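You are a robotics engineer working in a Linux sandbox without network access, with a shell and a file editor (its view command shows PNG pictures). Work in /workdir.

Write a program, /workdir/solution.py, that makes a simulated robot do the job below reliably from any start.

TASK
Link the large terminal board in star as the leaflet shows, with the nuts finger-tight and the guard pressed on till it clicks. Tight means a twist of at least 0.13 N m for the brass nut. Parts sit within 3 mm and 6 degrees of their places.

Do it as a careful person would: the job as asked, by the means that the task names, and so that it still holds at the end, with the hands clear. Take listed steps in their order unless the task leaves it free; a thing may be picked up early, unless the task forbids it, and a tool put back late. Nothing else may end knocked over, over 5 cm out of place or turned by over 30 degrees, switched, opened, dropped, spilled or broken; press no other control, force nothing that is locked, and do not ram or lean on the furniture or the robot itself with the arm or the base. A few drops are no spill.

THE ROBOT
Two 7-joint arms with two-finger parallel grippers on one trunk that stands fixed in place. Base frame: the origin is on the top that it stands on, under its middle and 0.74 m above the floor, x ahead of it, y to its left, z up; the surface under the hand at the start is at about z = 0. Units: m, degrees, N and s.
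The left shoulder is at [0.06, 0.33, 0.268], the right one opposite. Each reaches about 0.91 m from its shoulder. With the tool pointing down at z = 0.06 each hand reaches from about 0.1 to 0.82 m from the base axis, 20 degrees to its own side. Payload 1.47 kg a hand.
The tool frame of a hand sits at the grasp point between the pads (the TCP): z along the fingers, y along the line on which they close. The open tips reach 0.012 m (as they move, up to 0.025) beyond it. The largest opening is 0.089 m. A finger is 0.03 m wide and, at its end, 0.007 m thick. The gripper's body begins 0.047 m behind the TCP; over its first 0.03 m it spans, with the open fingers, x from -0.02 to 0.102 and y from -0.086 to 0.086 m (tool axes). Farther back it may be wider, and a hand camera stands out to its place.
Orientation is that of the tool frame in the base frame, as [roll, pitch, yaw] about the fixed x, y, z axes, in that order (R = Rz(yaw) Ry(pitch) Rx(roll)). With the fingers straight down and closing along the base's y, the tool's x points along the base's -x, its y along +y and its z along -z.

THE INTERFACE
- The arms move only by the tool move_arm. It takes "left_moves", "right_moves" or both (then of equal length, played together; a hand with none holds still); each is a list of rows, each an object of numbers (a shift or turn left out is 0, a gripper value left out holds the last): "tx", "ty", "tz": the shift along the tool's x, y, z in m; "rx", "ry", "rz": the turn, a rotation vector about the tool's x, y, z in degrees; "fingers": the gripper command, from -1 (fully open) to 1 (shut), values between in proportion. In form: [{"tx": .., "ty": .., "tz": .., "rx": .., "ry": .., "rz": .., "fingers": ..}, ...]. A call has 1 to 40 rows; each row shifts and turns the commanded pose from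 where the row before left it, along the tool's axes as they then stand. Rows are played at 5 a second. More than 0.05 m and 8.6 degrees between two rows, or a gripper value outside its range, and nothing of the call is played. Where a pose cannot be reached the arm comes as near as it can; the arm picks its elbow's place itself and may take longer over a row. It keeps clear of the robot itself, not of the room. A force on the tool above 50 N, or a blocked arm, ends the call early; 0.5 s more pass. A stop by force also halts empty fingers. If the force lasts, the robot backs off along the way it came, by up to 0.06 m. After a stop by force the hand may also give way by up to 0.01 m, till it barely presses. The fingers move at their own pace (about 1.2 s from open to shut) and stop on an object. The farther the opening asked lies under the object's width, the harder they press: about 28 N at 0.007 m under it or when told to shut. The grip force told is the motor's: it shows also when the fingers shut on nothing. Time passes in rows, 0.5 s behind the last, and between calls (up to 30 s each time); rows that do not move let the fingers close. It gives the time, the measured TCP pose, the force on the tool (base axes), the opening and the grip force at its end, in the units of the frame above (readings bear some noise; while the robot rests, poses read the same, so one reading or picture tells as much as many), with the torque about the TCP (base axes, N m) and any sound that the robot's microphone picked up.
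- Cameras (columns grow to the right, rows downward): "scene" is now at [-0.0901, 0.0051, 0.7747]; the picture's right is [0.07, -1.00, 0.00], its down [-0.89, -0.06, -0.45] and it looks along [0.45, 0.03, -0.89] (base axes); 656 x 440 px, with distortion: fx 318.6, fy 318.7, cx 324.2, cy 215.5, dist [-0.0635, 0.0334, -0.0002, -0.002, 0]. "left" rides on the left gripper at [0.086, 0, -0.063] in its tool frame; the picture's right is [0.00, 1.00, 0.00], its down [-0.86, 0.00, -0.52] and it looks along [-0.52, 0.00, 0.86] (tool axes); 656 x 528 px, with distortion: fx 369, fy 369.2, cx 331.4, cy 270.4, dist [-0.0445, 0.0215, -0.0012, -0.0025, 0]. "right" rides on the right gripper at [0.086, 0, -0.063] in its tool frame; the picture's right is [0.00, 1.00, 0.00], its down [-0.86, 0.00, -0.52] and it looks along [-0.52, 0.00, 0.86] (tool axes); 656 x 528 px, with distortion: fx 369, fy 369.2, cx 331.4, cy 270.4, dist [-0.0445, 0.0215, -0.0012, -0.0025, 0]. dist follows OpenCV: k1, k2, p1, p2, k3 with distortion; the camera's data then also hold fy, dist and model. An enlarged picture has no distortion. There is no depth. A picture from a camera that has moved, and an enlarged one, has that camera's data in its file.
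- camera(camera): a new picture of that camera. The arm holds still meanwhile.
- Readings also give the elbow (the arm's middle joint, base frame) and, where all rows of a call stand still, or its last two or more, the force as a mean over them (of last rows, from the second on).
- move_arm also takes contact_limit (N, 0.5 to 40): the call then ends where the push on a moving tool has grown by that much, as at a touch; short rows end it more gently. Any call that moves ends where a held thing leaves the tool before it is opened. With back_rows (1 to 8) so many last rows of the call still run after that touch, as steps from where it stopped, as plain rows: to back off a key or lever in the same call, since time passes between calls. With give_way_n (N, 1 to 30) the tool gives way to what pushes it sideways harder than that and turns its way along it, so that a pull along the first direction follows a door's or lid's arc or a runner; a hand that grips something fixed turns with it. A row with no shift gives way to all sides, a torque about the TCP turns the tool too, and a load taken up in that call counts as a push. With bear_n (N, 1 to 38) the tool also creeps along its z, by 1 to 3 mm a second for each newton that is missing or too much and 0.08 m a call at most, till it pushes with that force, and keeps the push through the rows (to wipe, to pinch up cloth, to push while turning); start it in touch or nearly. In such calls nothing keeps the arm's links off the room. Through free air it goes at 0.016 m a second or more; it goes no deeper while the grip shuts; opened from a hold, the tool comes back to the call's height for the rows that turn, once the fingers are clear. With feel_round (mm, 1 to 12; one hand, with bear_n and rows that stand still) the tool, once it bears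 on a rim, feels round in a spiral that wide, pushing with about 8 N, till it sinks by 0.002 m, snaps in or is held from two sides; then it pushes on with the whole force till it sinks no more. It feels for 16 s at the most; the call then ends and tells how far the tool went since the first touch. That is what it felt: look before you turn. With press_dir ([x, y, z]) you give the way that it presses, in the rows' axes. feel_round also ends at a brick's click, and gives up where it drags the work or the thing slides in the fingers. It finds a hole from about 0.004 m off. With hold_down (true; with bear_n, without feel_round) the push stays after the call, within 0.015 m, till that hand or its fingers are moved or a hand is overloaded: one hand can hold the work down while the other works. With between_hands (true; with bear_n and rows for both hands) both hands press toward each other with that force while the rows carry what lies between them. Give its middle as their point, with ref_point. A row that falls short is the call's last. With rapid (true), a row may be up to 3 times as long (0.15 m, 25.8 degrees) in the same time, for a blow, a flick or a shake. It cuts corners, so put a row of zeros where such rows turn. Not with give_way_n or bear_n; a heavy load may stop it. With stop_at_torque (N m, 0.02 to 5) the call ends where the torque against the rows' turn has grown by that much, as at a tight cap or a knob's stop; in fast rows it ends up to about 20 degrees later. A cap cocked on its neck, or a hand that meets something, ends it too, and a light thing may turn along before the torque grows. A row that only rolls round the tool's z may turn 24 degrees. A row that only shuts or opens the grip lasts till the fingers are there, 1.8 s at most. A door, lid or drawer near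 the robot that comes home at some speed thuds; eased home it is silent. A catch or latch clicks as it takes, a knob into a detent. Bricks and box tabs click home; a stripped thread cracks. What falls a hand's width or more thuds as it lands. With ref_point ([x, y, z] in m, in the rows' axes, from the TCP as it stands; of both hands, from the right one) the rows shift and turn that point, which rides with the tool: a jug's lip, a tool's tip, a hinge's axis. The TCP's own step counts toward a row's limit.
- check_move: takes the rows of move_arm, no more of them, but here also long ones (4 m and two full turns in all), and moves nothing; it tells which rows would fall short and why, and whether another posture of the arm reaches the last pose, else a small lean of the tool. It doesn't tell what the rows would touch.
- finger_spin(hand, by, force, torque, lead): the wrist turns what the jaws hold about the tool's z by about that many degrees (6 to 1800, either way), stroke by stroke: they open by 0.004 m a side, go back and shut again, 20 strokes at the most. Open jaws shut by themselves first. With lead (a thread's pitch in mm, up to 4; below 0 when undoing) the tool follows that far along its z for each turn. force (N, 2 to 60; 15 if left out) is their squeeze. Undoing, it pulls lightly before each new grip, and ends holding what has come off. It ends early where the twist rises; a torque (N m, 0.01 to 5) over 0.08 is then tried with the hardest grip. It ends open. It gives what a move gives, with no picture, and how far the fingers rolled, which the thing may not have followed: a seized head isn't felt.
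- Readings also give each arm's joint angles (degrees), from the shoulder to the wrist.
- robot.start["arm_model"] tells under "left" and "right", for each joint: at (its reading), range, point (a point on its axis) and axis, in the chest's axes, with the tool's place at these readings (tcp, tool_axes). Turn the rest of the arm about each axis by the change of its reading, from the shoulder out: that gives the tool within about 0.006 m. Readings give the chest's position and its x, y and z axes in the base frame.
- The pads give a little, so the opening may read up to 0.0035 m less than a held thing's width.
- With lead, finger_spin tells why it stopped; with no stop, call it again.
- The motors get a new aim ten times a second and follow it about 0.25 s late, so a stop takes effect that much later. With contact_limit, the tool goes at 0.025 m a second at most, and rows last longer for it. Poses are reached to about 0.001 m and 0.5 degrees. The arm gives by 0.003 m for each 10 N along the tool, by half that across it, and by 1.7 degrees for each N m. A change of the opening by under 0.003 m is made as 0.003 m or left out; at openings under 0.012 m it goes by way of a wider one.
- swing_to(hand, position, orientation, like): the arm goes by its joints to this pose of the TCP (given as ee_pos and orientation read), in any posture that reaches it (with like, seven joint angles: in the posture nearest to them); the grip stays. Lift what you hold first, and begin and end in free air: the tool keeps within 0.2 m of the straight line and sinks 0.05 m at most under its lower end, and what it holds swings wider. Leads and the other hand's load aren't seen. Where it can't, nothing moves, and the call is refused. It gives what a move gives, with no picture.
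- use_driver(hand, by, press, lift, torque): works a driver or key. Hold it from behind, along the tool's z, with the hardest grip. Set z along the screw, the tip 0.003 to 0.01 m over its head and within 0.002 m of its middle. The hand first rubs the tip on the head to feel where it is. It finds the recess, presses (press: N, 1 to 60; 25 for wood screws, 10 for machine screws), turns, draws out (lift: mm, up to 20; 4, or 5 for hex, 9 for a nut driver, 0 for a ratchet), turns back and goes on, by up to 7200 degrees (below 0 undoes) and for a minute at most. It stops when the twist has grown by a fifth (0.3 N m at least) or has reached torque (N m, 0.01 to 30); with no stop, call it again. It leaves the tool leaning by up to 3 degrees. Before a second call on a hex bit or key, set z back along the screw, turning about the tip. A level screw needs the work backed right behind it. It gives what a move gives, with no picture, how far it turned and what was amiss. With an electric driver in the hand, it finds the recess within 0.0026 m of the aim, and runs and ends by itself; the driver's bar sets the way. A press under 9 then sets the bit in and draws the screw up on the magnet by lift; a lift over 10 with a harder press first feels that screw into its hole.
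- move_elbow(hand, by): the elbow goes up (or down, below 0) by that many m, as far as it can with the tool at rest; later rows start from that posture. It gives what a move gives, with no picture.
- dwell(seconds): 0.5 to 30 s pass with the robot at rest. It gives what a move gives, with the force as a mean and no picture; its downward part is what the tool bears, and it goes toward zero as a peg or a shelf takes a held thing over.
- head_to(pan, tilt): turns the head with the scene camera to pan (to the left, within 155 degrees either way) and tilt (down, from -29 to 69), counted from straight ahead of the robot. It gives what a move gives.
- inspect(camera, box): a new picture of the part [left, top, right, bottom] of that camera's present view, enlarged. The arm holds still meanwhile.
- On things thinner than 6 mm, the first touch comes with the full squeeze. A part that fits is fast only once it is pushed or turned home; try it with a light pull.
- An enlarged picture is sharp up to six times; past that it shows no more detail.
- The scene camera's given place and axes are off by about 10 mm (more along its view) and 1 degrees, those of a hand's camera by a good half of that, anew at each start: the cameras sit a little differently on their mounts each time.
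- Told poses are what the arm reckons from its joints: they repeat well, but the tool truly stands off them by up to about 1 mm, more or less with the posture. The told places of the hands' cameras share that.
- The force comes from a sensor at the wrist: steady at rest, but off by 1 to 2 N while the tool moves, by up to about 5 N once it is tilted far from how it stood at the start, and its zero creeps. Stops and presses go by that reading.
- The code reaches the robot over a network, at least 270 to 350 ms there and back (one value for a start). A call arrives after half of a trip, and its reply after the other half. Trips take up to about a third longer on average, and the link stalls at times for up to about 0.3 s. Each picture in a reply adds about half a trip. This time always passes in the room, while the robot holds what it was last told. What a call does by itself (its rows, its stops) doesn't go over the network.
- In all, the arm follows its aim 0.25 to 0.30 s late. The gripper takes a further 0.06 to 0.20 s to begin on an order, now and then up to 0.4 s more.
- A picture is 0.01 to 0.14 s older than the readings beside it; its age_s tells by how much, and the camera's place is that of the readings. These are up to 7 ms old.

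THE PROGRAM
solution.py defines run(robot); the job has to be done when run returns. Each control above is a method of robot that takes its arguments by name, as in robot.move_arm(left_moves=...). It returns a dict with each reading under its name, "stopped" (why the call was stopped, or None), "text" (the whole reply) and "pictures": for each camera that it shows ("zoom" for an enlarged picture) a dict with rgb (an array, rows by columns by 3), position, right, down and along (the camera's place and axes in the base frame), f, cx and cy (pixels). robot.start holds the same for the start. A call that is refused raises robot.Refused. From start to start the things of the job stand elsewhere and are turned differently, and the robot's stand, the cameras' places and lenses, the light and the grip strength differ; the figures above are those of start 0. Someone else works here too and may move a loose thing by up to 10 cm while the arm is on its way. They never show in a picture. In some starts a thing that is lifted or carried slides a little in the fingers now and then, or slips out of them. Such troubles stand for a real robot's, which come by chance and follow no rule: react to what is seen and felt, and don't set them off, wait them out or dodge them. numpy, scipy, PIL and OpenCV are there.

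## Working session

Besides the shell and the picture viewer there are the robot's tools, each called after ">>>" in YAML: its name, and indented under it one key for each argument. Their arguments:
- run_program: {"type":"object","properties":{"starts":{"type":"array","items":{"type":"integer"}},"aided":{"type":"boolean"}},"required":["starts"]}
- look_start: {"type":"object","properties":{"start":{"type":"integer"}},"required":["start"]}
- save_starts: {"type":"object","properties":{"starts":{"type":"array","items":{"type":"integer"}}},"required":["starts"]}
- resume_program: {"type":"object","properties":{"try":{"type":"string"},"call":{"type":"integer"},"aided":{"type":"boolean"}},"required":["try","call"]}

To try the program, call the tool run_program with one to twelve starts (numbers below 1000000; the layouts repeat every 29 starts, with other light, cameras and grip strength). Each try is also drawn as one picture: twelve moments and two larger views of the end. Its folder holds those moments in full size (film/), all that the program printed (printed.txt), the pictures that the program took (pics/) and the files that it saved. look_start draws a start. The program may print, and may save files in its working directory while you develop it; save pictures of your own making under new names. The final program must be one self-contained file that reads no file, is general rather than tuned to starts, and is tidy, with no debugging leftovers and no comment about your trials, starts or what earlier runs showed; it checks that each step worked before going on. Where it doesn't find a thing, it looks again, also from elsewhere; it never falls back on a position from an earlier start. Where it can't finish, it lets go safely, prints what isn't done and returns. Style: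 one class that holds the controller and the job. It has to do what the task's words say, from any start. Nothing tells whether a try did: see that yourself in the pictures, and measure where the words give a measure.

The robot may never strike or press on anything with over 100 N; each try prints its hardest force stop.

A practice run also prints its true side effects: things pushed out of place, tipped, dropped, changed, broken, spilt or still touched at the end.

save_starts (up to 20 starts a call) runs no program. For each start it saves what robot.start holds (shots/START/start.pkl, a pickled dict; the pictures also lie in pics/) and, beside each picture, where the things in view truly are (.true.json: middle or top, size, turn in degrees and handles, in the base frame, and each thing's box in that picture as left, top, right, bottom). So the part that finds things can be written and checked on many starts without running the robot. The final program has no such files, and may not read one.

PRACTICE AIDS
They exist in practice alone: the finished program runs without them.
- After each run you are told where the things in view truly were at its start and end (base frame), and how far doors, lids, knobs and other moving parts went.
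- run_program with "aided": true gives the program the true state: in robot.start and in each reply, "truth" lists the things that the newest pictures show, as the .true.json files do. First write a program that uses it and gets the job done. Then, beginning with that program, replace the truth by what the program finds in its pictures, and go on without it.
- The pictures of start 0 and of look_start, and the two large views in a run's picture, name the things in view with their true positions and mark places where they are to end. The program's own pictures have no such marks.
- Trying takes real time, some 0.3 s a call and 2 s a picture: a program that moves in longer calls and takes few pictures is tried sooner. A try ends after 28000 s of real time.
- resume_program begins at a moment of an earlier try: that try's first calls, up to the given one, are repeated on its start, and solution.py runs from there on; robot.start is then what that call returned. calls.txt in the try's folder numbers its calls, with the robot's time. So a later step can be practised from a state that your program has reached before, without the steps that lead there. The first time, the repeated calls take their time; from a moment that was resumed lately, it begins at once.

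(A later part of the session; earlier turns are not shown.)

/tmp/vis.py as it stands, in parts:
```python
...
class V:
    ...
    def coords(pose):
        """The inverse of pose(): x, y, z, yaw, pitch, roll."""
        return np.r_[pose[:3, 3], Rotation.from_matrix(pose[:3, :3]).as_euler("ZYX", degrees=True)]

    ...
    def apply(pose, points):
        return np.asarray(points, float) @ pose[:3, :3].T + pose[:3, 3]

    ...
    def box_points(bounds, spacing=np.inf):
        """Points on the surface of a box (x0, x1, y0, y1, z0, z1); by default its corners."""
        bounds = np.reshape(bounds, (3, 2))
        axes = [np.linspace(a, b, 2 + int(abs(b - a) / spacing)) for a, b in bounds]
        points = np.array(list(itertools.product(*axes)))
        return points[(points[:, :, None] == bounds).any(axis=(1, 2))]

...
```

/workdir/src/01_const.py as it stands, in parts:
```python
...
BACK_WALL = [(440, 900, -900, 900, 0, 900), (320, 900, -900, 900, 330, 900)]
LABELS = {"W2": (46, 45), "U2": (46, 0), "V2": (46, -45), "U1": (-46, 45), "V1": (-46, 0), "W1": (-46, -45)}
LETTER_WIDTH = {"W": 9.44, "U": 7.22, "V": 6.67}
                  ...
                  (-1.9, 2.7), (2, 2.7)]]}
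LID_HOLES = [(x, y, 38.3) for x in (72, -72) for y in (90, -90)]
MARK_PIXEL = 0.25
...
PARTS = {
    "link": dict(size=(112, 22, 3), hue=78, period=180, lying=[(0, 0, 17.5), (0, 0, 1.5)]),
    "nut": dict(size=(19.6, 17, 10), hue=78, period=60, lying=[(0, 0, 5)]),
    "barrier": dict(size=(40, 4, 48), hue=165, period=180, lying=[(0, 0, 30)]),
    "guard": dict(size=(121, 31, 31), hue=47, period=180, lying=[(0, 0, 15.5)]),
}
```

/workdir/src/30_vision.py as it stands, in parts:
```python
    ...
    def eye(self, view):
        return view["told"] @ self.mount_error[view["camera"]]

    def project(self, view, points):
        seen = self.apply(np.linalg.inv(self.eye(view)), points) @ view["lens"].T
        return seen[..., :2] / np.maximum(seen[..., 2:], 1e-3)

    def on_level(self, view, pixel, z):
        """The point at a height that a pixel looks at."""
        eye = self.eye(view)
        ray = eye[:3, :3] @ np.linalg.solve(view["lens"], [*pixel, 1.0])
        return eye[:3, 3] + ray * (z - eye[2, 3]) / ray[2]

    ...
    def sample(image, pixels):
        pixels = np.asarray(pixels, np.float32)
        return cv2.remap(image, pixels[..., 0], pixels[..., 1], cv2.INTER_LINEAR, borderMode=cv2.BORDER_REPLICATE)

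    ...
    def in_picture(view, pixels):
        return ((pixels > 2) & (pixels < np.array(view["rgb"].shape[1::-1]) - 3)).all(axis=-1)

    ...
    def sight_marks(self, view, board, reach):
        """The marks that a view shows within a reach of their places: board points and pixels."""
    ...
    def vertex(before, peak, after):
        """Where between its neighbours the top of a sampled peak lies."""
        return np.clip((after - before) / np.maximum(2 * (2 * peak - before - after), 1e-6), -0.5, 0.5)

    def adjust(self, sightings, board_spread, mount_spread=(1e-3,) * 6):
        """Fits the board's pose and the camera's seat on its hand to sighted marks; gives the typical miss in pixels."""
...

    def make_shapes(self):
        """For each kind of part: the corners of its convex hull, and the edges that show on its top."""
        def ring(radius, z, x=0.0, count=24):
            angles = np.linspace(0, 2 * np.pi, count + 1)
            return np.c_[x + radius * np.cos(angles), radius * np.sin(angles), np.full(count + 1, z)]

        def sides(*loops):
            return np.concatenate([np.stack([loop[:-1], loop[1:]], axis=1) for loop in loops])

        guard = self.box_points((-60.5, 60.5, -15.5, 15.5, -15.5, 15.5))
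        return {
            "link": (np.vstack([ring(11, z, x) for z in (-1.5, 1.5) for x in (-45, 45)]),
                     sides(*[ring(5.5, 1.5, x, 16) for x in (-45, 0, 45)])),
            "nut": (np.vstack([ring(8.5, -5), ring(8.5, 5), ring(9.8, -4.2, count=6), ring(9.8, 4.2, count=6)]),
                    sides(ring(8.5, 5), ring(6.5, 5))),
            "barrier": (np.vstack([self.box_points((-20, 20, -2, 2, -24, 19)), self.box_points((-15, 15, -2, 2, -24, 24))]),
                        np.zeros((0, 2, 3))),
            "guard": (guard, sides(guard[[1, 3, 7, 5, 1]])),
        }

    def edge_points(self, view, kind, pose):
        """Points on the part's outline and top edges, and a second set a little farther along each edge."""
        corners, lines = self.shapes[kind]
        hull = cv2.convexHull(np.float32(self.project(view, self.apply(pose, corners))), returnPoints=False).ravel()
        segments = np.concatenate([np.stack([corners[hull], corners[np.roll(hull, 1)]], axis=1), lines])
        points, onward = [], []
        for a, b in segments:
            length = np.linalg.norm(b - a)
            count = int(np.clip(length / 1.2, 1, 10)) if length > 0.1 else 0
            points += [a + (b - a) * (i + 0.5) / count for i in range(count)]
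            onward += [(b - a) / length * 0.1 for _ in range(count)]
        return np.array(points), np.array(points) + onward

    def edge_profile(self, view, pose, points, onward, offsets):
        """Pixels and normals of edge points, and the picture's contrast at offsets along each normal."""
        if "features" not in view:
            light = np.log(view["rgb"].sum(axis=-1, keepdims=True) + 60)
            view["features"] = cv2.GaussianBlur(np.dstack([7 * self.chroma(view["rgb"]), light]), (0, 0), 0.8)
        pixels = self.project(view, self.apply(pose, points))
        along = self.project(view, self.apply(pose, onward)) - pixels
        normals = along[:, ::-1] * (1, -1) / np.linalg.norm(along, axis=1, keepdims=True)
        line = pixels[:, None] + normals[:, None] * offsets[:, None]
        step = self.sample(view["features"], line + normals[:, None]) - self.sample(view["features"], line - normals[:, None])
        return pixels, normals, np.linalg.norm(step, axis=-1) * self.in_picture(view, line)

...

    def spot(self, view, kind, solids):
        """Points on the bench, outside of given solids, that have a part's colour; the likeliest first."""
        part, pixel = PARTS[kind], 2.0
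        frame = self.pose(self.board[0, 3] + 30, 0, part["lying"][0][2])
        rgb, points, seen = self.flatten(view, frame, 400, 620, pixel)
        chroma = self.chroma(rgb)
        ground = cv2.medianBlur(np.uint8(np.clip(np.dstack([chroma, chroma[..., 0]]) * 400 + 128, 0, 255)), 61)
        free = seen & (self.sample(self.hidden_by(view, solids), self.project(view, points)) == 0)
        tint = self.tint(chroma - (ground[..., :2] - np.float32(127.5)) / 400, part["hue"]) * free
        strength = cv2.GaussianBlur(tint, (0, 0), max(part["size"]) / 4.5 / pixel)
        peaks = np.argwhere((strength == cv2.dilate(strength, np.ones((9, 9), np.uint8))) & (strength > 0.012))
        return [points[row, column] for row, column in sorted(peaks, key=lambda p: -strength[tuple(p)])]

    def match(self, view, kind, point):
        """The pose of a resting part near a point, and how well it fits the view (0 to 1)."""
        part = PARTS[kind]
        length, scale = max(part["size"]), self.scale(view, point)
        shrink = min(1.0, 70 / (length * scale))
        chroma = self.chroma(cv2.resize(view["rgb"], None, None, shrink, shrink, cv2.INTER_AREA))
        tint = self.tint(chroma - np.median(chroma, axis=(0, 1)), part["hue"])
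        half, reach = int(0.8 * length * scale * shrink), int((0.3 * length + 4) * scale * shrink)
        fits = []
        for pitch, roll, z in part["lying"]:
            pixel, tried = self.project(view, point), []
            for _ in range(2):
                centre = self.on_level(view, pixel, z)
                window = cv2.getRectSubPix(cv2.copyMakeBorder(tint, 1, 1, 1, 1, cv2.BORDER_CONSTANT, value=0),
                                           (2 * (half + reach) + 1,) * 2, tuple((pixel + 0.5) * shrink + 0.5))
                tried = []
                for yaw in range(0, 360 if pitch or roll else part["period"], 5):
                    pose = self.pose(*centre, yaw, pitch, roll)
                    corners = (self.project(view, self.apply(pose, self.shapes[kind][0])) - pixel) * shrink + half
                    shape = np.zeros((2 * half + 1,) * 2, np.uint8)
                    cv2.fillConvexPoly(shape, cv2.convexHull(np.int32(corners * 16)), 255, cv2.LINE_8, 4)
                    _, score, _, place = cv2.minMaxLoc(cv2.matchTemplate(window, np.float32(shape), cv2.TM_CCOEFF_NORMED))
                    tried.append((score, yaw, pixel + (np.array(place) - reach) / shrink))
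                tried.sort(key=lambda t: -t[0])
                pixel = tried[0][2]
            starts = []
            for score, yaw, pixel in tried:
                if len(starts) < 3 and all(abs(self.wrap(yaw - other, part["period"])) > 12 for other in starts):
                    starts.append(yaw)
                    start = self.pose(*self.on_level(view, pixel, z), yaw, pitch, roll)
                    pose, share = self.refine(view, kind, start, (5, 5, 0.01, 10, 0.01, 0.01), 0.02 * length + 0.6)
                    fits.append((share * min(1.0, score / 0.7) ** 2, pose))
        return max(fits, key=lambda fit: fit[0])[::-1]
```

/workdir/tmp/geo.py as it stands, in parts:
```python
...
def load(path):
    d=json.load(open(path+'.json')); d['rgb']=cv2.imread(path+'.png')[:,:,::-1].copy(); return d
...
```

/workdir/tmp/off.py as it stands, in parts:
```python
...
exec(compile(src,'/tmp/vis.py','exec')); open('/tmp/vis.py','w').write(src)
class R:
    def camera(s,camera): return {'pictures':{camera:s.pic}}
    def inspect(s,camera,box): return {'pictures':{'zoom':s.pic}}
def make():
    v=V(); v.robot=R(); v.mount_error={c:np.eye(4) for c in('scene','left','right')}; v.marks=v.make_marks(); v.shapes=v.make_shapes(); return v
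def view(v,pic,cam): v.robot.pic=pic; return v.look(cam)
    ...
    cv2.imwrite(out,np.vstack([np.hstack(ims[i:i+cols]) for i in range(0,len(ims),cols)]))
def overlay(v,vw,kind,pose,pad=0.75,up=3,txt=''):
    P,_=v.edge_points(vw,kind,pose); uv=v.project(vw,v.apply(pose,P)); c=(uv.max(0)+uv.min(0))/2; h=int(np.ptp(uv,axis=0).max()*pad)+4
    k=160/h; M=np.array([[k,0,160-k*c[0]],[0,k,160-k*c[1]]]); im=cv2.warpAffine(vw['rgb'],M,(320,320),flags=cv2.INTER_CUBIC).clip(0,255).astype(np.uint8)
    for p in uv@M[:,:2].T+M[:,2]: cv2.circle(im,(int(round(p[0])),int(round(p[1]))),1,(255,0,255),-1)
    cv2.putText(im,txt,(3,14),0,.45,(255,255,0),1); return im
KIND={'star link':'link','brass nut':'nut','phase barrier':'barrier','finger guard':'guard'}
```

View /workdir/tmp/a.png

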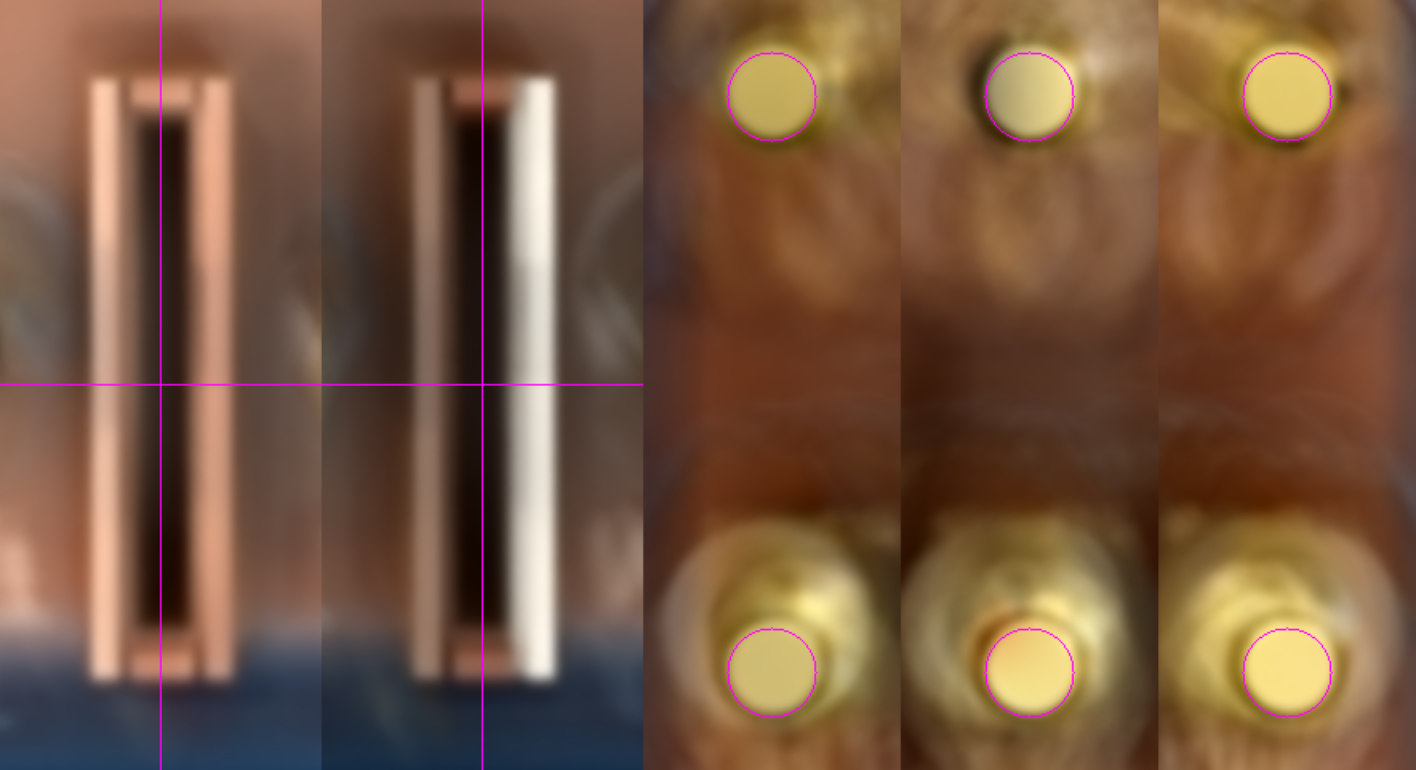

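```bash
cd /workdir; python3 - <<'E'
s=open('src/01_const.py').read()
s=s.replace('''LABELS = {"W2": (46, 45), "U2": (46, 0), "V2": (46, -45), "U1": (-46, 45), "V1": (-46, 0), "W1": (-46, -45)}''',
'''LABELS = {"W2": (46.1, 45), "U2": (46.1, 0), "V2": (46.1, -45), "U1": (-47, 45), "V1": (-47, 0), "W1": (-47, -45)}''')
s=s.replace("[(x, y, 38.3) for x in (72, -72) for y in (90, -90)]","[(x, y, 38.2) for x in (72, -72) for y in (90.1, -90.1)]")
s=s.replace('"barrier": dict(size=(40, 4, 48), hue=165, period=180,','"barrier": dict(size=(40, 4, 48), hue=165, period=180, sunk=13,')
open('src/01_const.py','w').write(s)
s=open('src/30_vision.py').read()
a=s.index('    def make_shapes'); b=s.index('    def edge_profile')
s=s[:a]+'''    def make_shapes(self):
        """For each kind of part: the corners of its convex pieces, and the edges that show on its top."""
        def ring(radius, z, x=0.0, count=24):
            angles = np.linspace(0, 2 * np.pi, count + 1)
            return np.c_[x + radius * np.cos(angles), radius * np.sin(angles), np.full(count + 1, z)]

        def sides(*loops):
            return np.concatenate([np.stack([loop[:-1], loop[1:]], axis=1) for loop in loops])

        guard = self.box_points((-Q.gl, Q.gl, -Q.gw, Q.gw, -15.5, Q.gh))
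        barrier = np.vstack([self.box_points((-20, 20, -2, 2, -24, 24 - Q.cz)), self.box_points((Q.cx - 20, 20 - Q.cx, -2, 2, -24, 24))])
        return {
            "link": ([np.vstack([ring(Q.lr, z, x) for z in (-1.5, 1.5) for x in (-45, 45)])],
                     sides(*[ring(Q.lh, 1.5, x, 16) for x in (-45, 0, 45)])),
            "nut": ([np.vstack([ring(Q.nr, z) for z in (-5, 5)]), np.vstack([ring(Q.nc, z, count=6) for z in (-Q.nb, Q.nz)])],
                    sides(ring(Q.nr, 5), ring(Q.ni, 5))),
            "barrier": ([barrier], barrier[[[1, 3], [9, 11], [13, 15], [5, 7]]]),
            "guard": ([guard], sides(guard[[1, 3, 7, 5, 1]])),
        }

    def edge_points(self, view, kind, pose, resting):
        """Points on the part's outline and top edges, and a second set a little farther along each edge."""
        def dots(segments):
            for a, b in segments:
                length = np.linalg.norm(b - a)
                count = max(1, round(np.sqrt(length) * 1.6)) if length > 0.1 else 0
                for i in range(count):
                    yield a + (b - a) * (i + 0.5) / count, a + (b - a) * ((i + 0.5) / count + 0.1 / length)

        def pixels(points):
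            return np.float32(self.project(view, self.apply(pose, points)))

        pieces, lines = self.shapes[kind]
        hulls = [corners[cv2.convexHull(pixels(corners), returnPoints=False).ravel()] for corners in pieces]
        pairs = list(dots(lines))
        for hull in hulls:
            others = [pixels(other) for other in hulls if other is not hull]
            pairs += [pair for pair in dots(zip(hull, np.roll(hull, 1, axis=0)))
                      if all(cv2.pointPolygonTest(other, pixels(pair[0]).tolist(), False) < 0 for other in others)]
        pairs = np.array(pairs)
        if resting and "sunk" in PARTS[kind] and pose[2, 2] > 0.9:
            pairs = pairs[pairs[:, 0, 2] > PARTS[kind]["sunk"] - PARTS[kind]["size"][2] / 2]
        return pairs[:, 0], pairs[:, 1]

    def features(self, rgb):
        light = np.log(rgb.sum(axis=-1, keepdims=True) + 60)
        return cv2.GaussianBlur(np.dstack([7 * self.chroma(rgb), light]), (0, 0), 0.8)

    def edge_pixels(self, view, pose, points, onward):
        """Where edge points lie in the picture, and the edges' normals there."""
        pixels = self.project(view, self.apply(pose, points))
        along = self.project(view, self.apply(pose, onward)) - pixels
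        return pixels, along[:, ::-1] * (1, -1) / np.linalg.norm(along, axis=1, keepdims=True)

    def scan(self, view, kind, pose, resting, axes, step):
        """The few best poses out of a grid round a pose; axes gives the values for x, y, z, yaw, pitch and roll."""
        grid = np.array(list(itertools.product(*axes)), float)
        points, onward = self.edge_points(view, kind, pose, resting)
        normals = np.float32(self.edge_pixels(view, pose, points, onward)[1])
        shrink = min(1.0, 1.6 / (step * self.scale(view, pose[:3, 3])))
        features = self.features(cv2.resize(view["rgb"], None, None, shrink, shrink, cv2.INTER_AREA))
        turns = Rotation.from_euler("ZYX", grid[:, 3:], degrees=True).as_matrix()
        pixels = self.project(view, self.apply(pose, points @ turns.transpose(0, 2, 1) + grid[:, None, :3]))
        pixels = (pixels + 0.5) * shrink - 0.5
        contrast = np.linalg.norm(self.sample(features, pixels + normals) - self.sample(features, pixels - normals), axis=-1)
        score, best = (contrast / (contrast + 0.25)).mean(axis=1), []
        for _ in range(3):
            best.append(pose @ self.pose(*grid[score.argmax()]))
            score[np.linalg.norm(pixels - pixels[score.argmax()], axis=-1).mean(axis=1) < 1.5] = -1
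        return best

    def refine(self, view, kind, pose, resting, spread, reach):
        """Draws a part's pose onto the edges in a view. Gives the share of its edges that show there, and the pose."""
        if "features" not in view:
            view["features"] = self.features(view["rgb"])
        spread, unknown, moved = np.array(spread, float), np.zeros(6), pose
        scale = self.scale(view, pose[:3, 3])
        tight = max(0.25 * scale, 0.9)
        for width in np.geomspace(max(reach * scale, tight), tight, 4):
            points, onward = self.edge_points(view, kind, moved, resting)
            pixels, normals = self.edge_pixels(view, moved, points, onward)
            offsets = np.arange(-np.ceil(2 * width) - 1, np.ceil(2 * width) + 1.5)
            line = pixels[:, None] + normals[:, None] * offsets[:, None]
            inner, outer = (self.sample(view["features"], line + s * normals[:, None]) for s in (-1, 1))
            contrast = np.linalg.norm(outer - inner, axis=-1) * self.in_picture(view, line)
            middle = contrast[:, 1:-1]
            peaks = (middle >= contrast[:, :-2]) & (middle >= contrast[:, 2:])
            merit = peaks * middle / (middle + 0.25) * np.exp(-0.5 * (offsets[1:-1] / width) ** 2)
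            index, rows = merit.argmax(axis=1) + 1, np.arange(len(points))
            found = offsets[index] + self.vertex(*(contrast[rows, index + i] for i in (-1, 0, 1)))
            weight = np.clip(contrast[rows, index] / 0.08 - 0.5, 0, 1) * peaks.any(axis=1)

            def misses(u):
                shift = self.project(view, self.apply(pose @ self.pose(*u * spread), points)) - pixels
                return np.r_[weight * ((shift * normals).sum(axis=1) - found) * 2 / width, 0.5 * u]

            unknown = least_squares(misses, unknown, loss="cauchy", max_nfev=8).x
            moved = pose @ self.pose(*unknown * spread)
        return float(np.mean(weight * np.exp(-0.25 * misses(unknown)[:-6] ** 2))), moved

'''+s[s.index('    def spot'):s.index('    def match')]+'''    def match(self, view, kind, point):
        """How well a resting part fits the view near a point (0 to 1), and its pose."""
        part = PARTS[kind]
        length, scale = max(part["size"]), self.scale(view, point)
        shrink = min(1.0, 70 / (length * scale))
        chroma = self.chroma(cv2.resize(view["rgb"], None, None, shrink, shrink, cv2.INTER_AREA))
        tint = np.pad(self.tint(chroma - np.median(chroma, axis=(0, 1)), part["hue"]), 1)
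        half, reach = int(0.8 * length * scale * shrink), int((0.3 * length + 4) * scale * shrink)
        fits = []
        for pitch, roll, z in part["lying"]:
            pixel, tried = self.project(view, point), []
            for _ in range(2):
                centre, tried = self.on_level(view, pixel, z), []
                window = cv2.getRectSubPix(tint, (2 * (half + reach) + 1,) * 2, tuple((pixel + 0.5) * shrink + 0.5))
                for yaw in range(0, 180 if pitch else part["period"], 5):
                    corners = self.apply(self.pose(*centre, yaw, pitch, roll), np.vstack(self.shapes[kind][0]))
                    if "sunk" in part and not roll:
                        corners[:, 2] = np.maximum(corners[:, 2], corners[:, 2].min() + part["sunk"])
                    outline = cv2.convexHull(np.int32(((self.project(view, corners) - pixel) * shrink + half) * 16))
                    shape = cv2.fillConvexPoly(np.zeros((2 * half + 1,) * 2, np.float32), outline, 1, cv2.LINE_8, 4)
                    _, score, _, place = cv2.minMaxLoc(cv2.matchTemplate(window, shape, cv2.TM_CCOEFF_NORMED))
                    tried.append((score, yaw, pixel + (np.array(place) - reach) / shrink))
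                score, yaw, pixel = max(tried, key=lambda entry: entry[0])
            rough, step = self.pose(*self.on_level(view, pixel, z), yaw), 0.4 + length / 110
            shifts, turns = np.arange(-4, 5) * step, np.arange(-5, 6) * min(6, 115 * step / length)
            along = np.arange(-10, 11) * step if length > 100 else shifts
            for start in self.scan(view, kind, rough, True, (along, shifts, [0], turns, [0], [0]), step):
                share, pose = self.refine(view, kind, start, True, (5, 5, 0.01, 10, 0.01, 0.01), step)
                fits.append((share * min(1.0, max(score, 0) / 0.65) ** 2, pose))
        return max(fits, key=lambda fit: fit[0])

'''
open('src/30_vision.py','w').write(s)
s=open('tmp/off.py').read()
s=s.replace("class R:","class Q: gl=60.5;gw=15.5;gh=15.5;cz=5;cx=5;lr=11;lh=5.5;nr=8.4;ni=6.5;nc=9.8;nz=4;nb=4\nclass R:").replace("v.edge_points(vw,kind,pose)","v.edge_points(vw,kind,pose,rest)").replace("up=3,txt=''","rest=True,txt=''")
open('tmp/off.py','w').write(s)
E
cd tmp; cat > t4.py <<'E'
from off import *
import geo
items=[]
def cal(v,vs):
    S=[]
    for i,vw in enumerate(vs):
        S.append((vw,*v.sight_marks(vw,v.board,30 if i==0 else 15))); v.adjust(S,(15,15,1e-3,3),(6,6,6,.8,.8,.8))
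    return v.adjust([(vw,*v.sight_marks(vw,v.board,2)) for vw in vs],(15,15,1e-3,3),(6,6,6,.8,.8,.8))
def keep(v,vw,kind,pose,rest,note):
    vw=dict(vw,told=v.eye(vw),camera='scene',rgb=vw['rgb'].astype(np.uint8)); vw.pop('features',None); items.append((vw,kind,pose,rest,note))
for s in [9,21,16,27,10,4]:
    v=make(); D=pickle.load(open(f'/workdir/runs/011_start{s}/log.pkl','rb')); v.board=v.pose(*D['B'])
    for cam in('left','right'):
        m=cal(v,[view(v,e['pic'],cam) for e in D['log'] if e['tag']=='cal' and e['cam']==cam]); db=v.coords(v.board)[[0,1,3]]-[*D['B'],0]
        print(s,cam,'miss %.2f'%m,db,v.coords(v.mount_error[cam]))
        for e in D['log']:
            if e['cam']!=cam or e['tag'] in('cal','brass nut'): continue
            name='brass nut' if e['tag']=='nutzoom' else e['tag']
            vw=view(v,e['pic'],cam); kind=KIND[name]; h=np.array(e['reading'][cam+'_ee_pos'])*1000
            tr=min([t for t in D['T'] if t['name']==name],key=lambda t:np.linalg.norm(np.array(t['centre'][:2])*1000-h[:2]))
            c=np.array(tr['centre'])*1000; c[2]=PARTS[kind]['lying'][0][2]
            keep(v,vw,kind,v.pose(*(c+[*db[:2],0]),tr['yaw']+(90 if kind=='barrier' else 0)),True,s)
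v=make(); v.board=v.pose(360)
L=lambda n:view(v,geo.load(f'/workdir/runs/008_start1/pics/{n}_right'),'right')
print(cal(v,[L(n) for n in('106','098','118','100','125')]),v.coords(v.board),v.coords(v.mount_error['right']))
keep(v,L('093'),'barrier',v.pose(295,-258,30),True,'side');keep(v,L('087'),'barrier',v.pose(295,-258,30),True,'side');keep(v,L('118'),'barrier',v.pose(335,22.5,60),True,'side');keep(v,L('125'),'barrier',v.pose(335,22.5,60),True,'side')
keep(v,L('114'),'guard',v.pose(219,-117,15.5,-82),True,'near')
pickle.dump(items,open('items.pkl','wb'))
E
python3 t4.py; cat > t5.py <<'E'
from off import *
items=pickle.load(open('items.pkl','rb')); v=make()
for it in items: it[0]['rgb']=it[0]['rgb'].astype(np.float32)
def ev(kind):
    v.shapes=v.make_shapes(); return np.mean([v.refine(vw,k,p,r,(5,5,.01,10,.01,.01),.8)[0] for vw,k,p,r,n in items if k==kind and (k!='barrier' or n=='side')])
for kind,names,d in(('nut','nr ni nc nz nb',.15),('link','lr lh',.15),('guard','gl gw gh',.2),('barrier','cx cz',.7)):
    for rep in range(2):
        for n in names.split():
            x0=getattr(Q,n); r=[]
            for k in(-2,-1,0,1,2): setattr(Q,n,x0+k*d); r.append(ev(kind))
            setattr(Q,n,round(x0+(np.argmax(r)-2)*d,2))
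            if rep: print(kind,n,getattr(Q,n),np.array(r))
E
time python3 t5.py
```

```text
9 left miss 0.17 [ 0.66 -0.39  0.14] [-0.76 -0.21  2.27 -0.42  0.33  0.46]
9 right miss 0.15 [-0.22 -0.44  0.18] [ 2.48  2.97  4.26 -0.23  0.42 -0.03]
21 left miss 0.20 [-0.74 -0.17  0.06] [ 4.69 -1.83  1.73  0.05  0.61  0.12]
21 right miss 0.19 [-0.21  0.94 -0.04] [-4.98  0.46 -4.   -0.18  0.25  0.81]
16 left miss 0.17 [ 0.03  0.45 -0.1 ] [ -1.92  -0.44 -10.34   0.35   0.    -0.21]
16 right miss 0.13 [ 0.6  -0.06 -0.04] [-0.61  0.41  0.9   0.27  0.28 -0.29]
27 left miss 0.14 [-0.33 -0.37 -0.24] [ 7.03 -5.92 13.9   0.46  0.04 -0.1 ]
27 right miss 0.16 [-1.35  0.62  0.08] [ 2.82  6.93  3.18  0.02  0.4  -0.53]
10 left miss 0.13 [-0.2   1.04  0.01] [ 3.28  3.32 -4.7   0.51  0.37 -0.43]
10 right miss 0.19 [ 1.42  0.83 -0.01] [-0.04 -2.02  8.81 -0.59 -0.13 -0.02]
4 left miss 0.12 [-1.48 -0.07  0.34] [-3.89 -1.93 -3.6  -0.17  0.2  -0.05]
4 right miss 0.15 [-0.34  0.69 -0.34] [-1.33 -3.92  1.05  0.26 -0.47  0.49]
0.16922883885426643 [359.1    0.52  -0.    -0.1    0.     0.  ] [ 0.91 -1.92 -4.66 -0.13  0.08 -0.07]
nut nr 8.4 [0.68 0.83 0.88 0.75 0.59]
nut ni 6.35 [0.74 0.85 0.88 0.76 0.64]
nut nc 9.8 [0.82 0.85 0.88 0.84 0.78]
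nut nz 3.85 [0.87 0.87 0.88 0.87 0.87]
nut nb 4.3 [0.88 0.87 0.88 0.87 0.86]
link lr 11.0 [0.77 0.83 0.87 0.85 0.77]
link lh 5.35 [0.8  0.85 0.87 0.83 0.77]
guard gl 60.3 [0.69 0.73 0.77 0.75 0.71]
guard gw 15.5 [0.6  0.7  0.77 0.71 0.63]
guard gh 15.5 [0.7  0.76 0.77 0.76 0.75]
barrier cx 5.0 [0.6  0.68 0.75 0.65 0.62]
barrier cz 5.0 [0.63 0.66 0.75 0.75 0.66]
real	0m40.406s
user	0m40.170s
sys	0m0.339s
```

```bash
cd /workdir && ls . src tmp runs && cat build.py && cat src/00_head.py src/01_const.py src/10_geom.py src/20_motion.py
```

```text
.:
build.py
pics
runs
shots
solution.py
src
start0
tmp

runs:
002_start1
004_start1
005_start1
006_start1
007_start1
008_start1
009_start1
010_start9
011_start10
011_start16
011_start21
011_start27
011_start4
011_start9

src:
00_head.py
01_const.py
10_geom.py
20_motion.py
30_vision.py
exp_collect.py
exp_reach.py

tmp:
a.png
b.png
base.py
c.png
c1.npy
d.png
geo.py
items.pkl
kin.py
lab.py
lay.py
mean36.npy
mean49.npy
mean61.npy
mont.py
off.py
ov.py
ov.txt
ov0.png
ov1.png
ov2.png
ov3.png
t1.py
t2.py
t3.py
t4.py
t5.py
tri.py
import sys,re
def expand(name):
    out=[]
    for line in open(f'/workdir/src/{name}.py'):
        if line.startswith('#INCLUDE'): out+= [expand(n) for n in line.split()[1:]]
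        else: out.append(line)
    return ''.join(out)
if __name__=='__main__':
    open(sys.argv[1],'w').write(''.join(expand(n) for n in sys.argv[2:]))
"""Links the large terminal board in star: link, three nuts, two barriers, guard.

Lengths are in mm, angles in degrees, poses are 4 x 4 matrices in the base frame.
Hand frame: at the TCP, y along the jaws' travel, z up the fingers, the camera on the -x side.
Part frame: at the part's middle, x along it, y across the faces that are gripped, z up.
Board frame: on the bench under the block's middle, x toward the row W2 U2 V2, z up.
"""
import itertools
import re

import cv2
import numpy as np
from scipy.optimize import least_squares
from scipy.spatial.transform import Rotation

SIDES = {"left": 1, "right": -1}
TOOL_TO_HAND = np.diag([-1.0, 1.0, -1.0, 1.0])
FULL_GAP = 88.8
TIP_REACH = ([0, 10, 22, 31, 40, 55, 70, FULL_GAP], [24.3, 25.1, 25.2, 24.8, 24.3, 22.0, 18.6, 12.2])
TRAVEL_HEIGHT = 150
HIGH = 340

# The board: where its studs and slots are, what is solid, and the marks that the cameras fix it by.
STUD_ROW, STUD_PITCH, STUD_TOP = 22.5, 45.0, 61.0
SLOT_X, SLOT_TOP, BLOCK_TOP = -25.0, 49.0, 36.3
BOARD_SOLIDS = [(-90, 90, -128, 128, 0, 12), (-79, 79, -97, 97, 0, 39), (-96, -79, -58, 58, 0, 36),
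                (-12, 12, 92, 122, 0, 52), (-12, 12, -122, -92, 0, 52), (-33, 33, -56, 56, 0, 61)]
BACK_WALL = [(440, 900, -900, 900, 0, 900), (320, 900, -900, 900, 330, 900)]
LABELS = {"W2": (46.1, 45), "U2": (46.1, 0), "V2": (46.1, -45), "U1": (-47, 45), "V1": (-47, 0), "W1": (-47, -45)}
LETTER_WIDTH = {"W": 9.44, "U": 7.22, "V": 6.67}
STROKES = {"W": [[(-4, -3.3), (-2.05, 3), (0, -3.1), (2.05, 3), (4, -3.3)]],
           "U": [[(-2.3, -3.2), (-2.3, 1), (-1.6, 2.5), (0, 2.9), (1.6, 2.5), (2.3, 1), (2.3, -3.2)]],
           "V": [[(-2.5, -3.3), (0, 3), (2.5, -3.3)]],
           "1": [[(-1.6, -2), (0.25, -3.1), (0.25, 2.7)], [(-1.6, 2.75), (2, 2.75)]],
           "2": [[(-1.8, -1.8), (-1.4, -2.7), (0, -3.1), (1.3, -2.7), (1.7, -1.55), (1.1, -0.35), (-1.4, 1.7),
                  (-1.9, 2.7), (2, 2.7)]]}
LID_HOLES = [(x, y, 38.2) for x in (72, -72) for y in (90.1, -90.1)]
MARK_PIXEL = 0.25

# The leaflet: its sheet in a frame at the middle of its foot, and its dark drawings (y, z, half sizes, darkness).
LEAFLET_LEAN = 29.0
LEAFLET_SHEET = (0, 3, -210, 210, 0, 302)
LEAFLET_INK = [(-129, 68, 67, 53, 1.0), (22, 74, 55, 30, 1.0), (150, 202, 38, 22, 1.0), (-153, 181, 48, 40, 0.6),
               (50, 188, 38, 22, 0.4), (-54, 187, 38, 22, 0.4), (150, 53, 38, 22, 0.4), (25, 283, 170, 10, 0.5)]

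# The loose parts. hue: direction of the colour; lying: pitch, roll and height of the middle in each way to rest.
PARTS = {
    "link": dict(size=(112, 22, 3), hue=78, period=180, lying=[(0, 0, 17.5), (0, 0, 1.5)]),
    "nut": dict(size=(19.6, 17, 10), hue=78, period=60, lying=[(0, 0, 5)]),
    "barrier": dict(size=(40, 4, 48), hue=165, period=180, sunk=13, lying=[(0, 0, 30)]),
    "guard": dict(size=(121, 31, 31), hue=47, period=180, lying=[(0, 0, 15.5)]),
}
    # ------------------------------------------------------------------ geometry

    @staticmethod
    def pose(x=0.0, y=0.0, z=0.0, yaw=0.0, pitch=0.0, roll=0.0):
        out = np.eye(4)
        out[:3, :3] = Rotation.from_euler("ZYX", [yaw, pitch, roll], degrees=True).as_matrix()
        out[:3, 3] = x, y, z
        return out

    @staticmethod
    def coords(pose):
        """The inverse of pose(): x, y, z, yaw, pitch, roll."""
        return np.r_[pose[:3, 3], Rotation.from_matrix(pose[:3, :3]).as_euler("ZYX", degrees=True)]

    @staticmethod
    def apply(pose, points):
        return np.asarray(points, float) @ pose[:3, :3].T + pose[:3, 3]

    @staticmethod
    def wrap(angle, period=360):
        return (angle + period / 2) % period - period / 2

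    def raised(self, pose, by):
        return self.pose(z=by) @ pose

    @staticmethod
    def box_points(bounds, spacing=np.inf):
        """Points on the surface of a box (x0, x1, y0, y1, z0, z1); by default its corners."""
        bounds = np.reshape(bounds, (3, 2))
        axes = [np.linspace(a, b, 2 + int(abs(b - a) / spacing)) for a, b in bounds]
        points = np.array(list(itertools.product(*axes)))
        return points[(points[:, :, None] == bounds).any(axis=(1, 2))]

    def box_distance(self, points, frame, bounds):
        """Signed distance of points from a box that is given in a frame."""
        local = self.apply(np.linalg.inv(frame), points)
        out = np.maximum(np.array(bounds[0::2]) - local, local - np.array(bounds[1::2]))
        return np.linalg.norm(np.maximum(out, 0), axis=-1) + np.minimum(out.max(axis=-1), 0)

    @staticmethod
    def finger_boxes(gap):
        """Pad, backing and knuckle of both fingers in the hand frame."""
        tip = -np.interp(gap, *TIP_REACH)
        pieces = [(15, 0, 7, 0, 42), (9, 7, 13, 8, 44), (16, 0, 20, 41, 58), (9, 15, 35, 50, 70), (9, 15, 52, 62, 95)]
        return [(-half, half, *sorted((s * (gap / 2 + y0), s * min(gap / 2 + y1, 86))), tip + z0, tip + z1)
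                for half, y0, y1, z0, z1 in pieces for s in (1, -1)]

    def hand_points(self, gap):
        """Points on the fingers, and points on the gripper's body, camera and wrist."""
        body = [(-104, 22, -52, 52, 47, 77), (-104, 40, -55, 55, 77, 125), (-50, 50, -55, 55, 125, 290)]
        return (np.vstack([self.box_points(b, 9) for b in self.finger_boxes(gap)]),
                np.vstack([self.box_points(b, 22) for b in body]))

    # -------------------------------------------------------------------- motion

    def call(self, control, **arguments):
        """Runs a control of the robot and keeps its readings."""
        self.reading = getattr(self.robot, control)(**arguments)
        self.heard += re.findall(r"heard: (.*)", self.reading["text"])
        return self.reading["stopped"]

    def hand(self, side):
        roll, pitch, yaw = self.reading[side + "_orientation"]
        return self.pose(*1000 * np.array(self.reading[side + "_ee_pos"]), yaw, pitch, roll) @ TOOL_TO_HAND

    def gap(self, side):
        return 1000 * self.reading[side + "_grip_width"]

    def force(self, side):
        return np.array(self.reading[side + "_wrist_force"])

    def polar(self, side, pose):
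        """Distance and bearing of a pose from a shoulder."""
        x, y = pose[:2, 3] - self.shoulder[side]
        return np.hypot(x, y), np.degrees(np.arctan2(y, x))

    def twist(self, side, pose):
        """The wrist's roll at a hand pose, 0 with the camera facing away from the shoulder."""
        return self.wrap(self.coords(pose)[3] - self.polar(side, pose)[1] - 180)

    def path(self, side, stops, step=35.0, turn=8.0):
        """Hand poses from the present one through the stops, never turning past the wrist's end."""
        knots = []
        for stop in [self.hand(side), *stops]:
            twist = self.twist(side, stop)
            if not knots:
                joint = SIDES[side] * self.reading[side + "_joint angles"][6]
                twist = joint + self.wrap(twist - joint)
            knot = self.coords(stop)
            knot[3] = twist + self.polar(side, stop)[1] + 180
            if knots and abs(self.wrap(knot[3] - knots[-1][3])) < 12:
                knot[3] = knots[-1][3] + self.wrap(knot[3] - knots[-1][3])
            knots.append(knot)
        poses = [self.pose(*knots[0])]
        for a, b in zip(knots, knots[1:]):
            count = int(np.ceil(max(np.linalg.norm((b - a)[:3]) / step, np.linalg.norm((b - a)[3:]) / turn, 1e-6)))
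            poses += [self.pose(*(a + (b - a) * (i + 1) / count)) for i in range(count)]
        return poses

    @staticmethod
    def rows(poses):
        """The rows of move_arm that lead along hand poses."""
        out = []
        for a, b in zip(poses, poses[1:]):
            step = TOOL_TO_HAND @ np.linalg.inv(a) @ b @ TOOL_TO_HAND
            values = [*step[:3, 3] / 1000, *Rotation.from_matrix(step[:3, :3]).as_rotvec(degrees=True)]
            out.append(dict(zip(("tx", "ty", "tz", "rx", "ry", "rz"), map(float, values))))
        return out

    @staticmethod
    def jaws(gap):
        """A row that drives the jaws to an opening."""
        return {"fingers": float(np.clip(1 - 2 * gap / FULL_GAP, -1, 1))}

    def play(self, side, rows, **options):
        """Plays rows; returns why they were stopped, or None."""
        for first in range(0, len(rows), 40):
            stopped = self.call("move_arm", **{side + "_moves": rows[first:first + 40]}, **options)
            if stopped:
                return stopped
        return None

    def move(self, side, *stops, gap=None, step=35.0, **options):
        rows = self.rows(self.path(side, stops, step))
        if gap is not None:
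            rows[0].update(self.jaws(gap))
        return self.play(side, rows, **options)

    def set_gap(self, side, gap):
        self.play(side, [self.jaws(gap)])
        return self.gap(side)

    def reachable(self, side, stops):
        rows = self.rows(self.path(side, stops, step=400.0, turn=90.0))
        return "every row is in reach" in self.robot.check_move(**{side + "_moves": rows})["text"]

    def routes(self, side, start, goal, height):
        """Ways from one hand pose to another: straight over, round the shoulder, and both higher up."""
        (r0, bearing0), (r1, bearing1) = self.polar(side, start), self.polar(side, goal)
        twist0, twist1 = self.twist(side, start), self.twist(side, goal)
        for level, round_about in itertools.product((height, HIGH), (False, True)):
            up, over = (self.raised(p, max(0, level - p[2, 3])) for p in (start, goal))
            between = []
            for share in (0.25, 0.5, 0.75) if round_about else ():
                knot = (1 - share) * self.coords(up) + share * self.coords(over)
                r, bearing = max(r0 + share * (r1 - r0), 260), bearing0 + share * (bearing1 - bearing0)
                knot[:2] = self.shoulder[side] + r * np.array([np.cos(np.radians(bearing)), np.sin(np.radians(bearing))])
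                knot[3] = bearing + 180 + twist0 + share * (twist1 - twist0)
                between.append(self.pose(*knot))
            yield [up, *between, over, goal]
```

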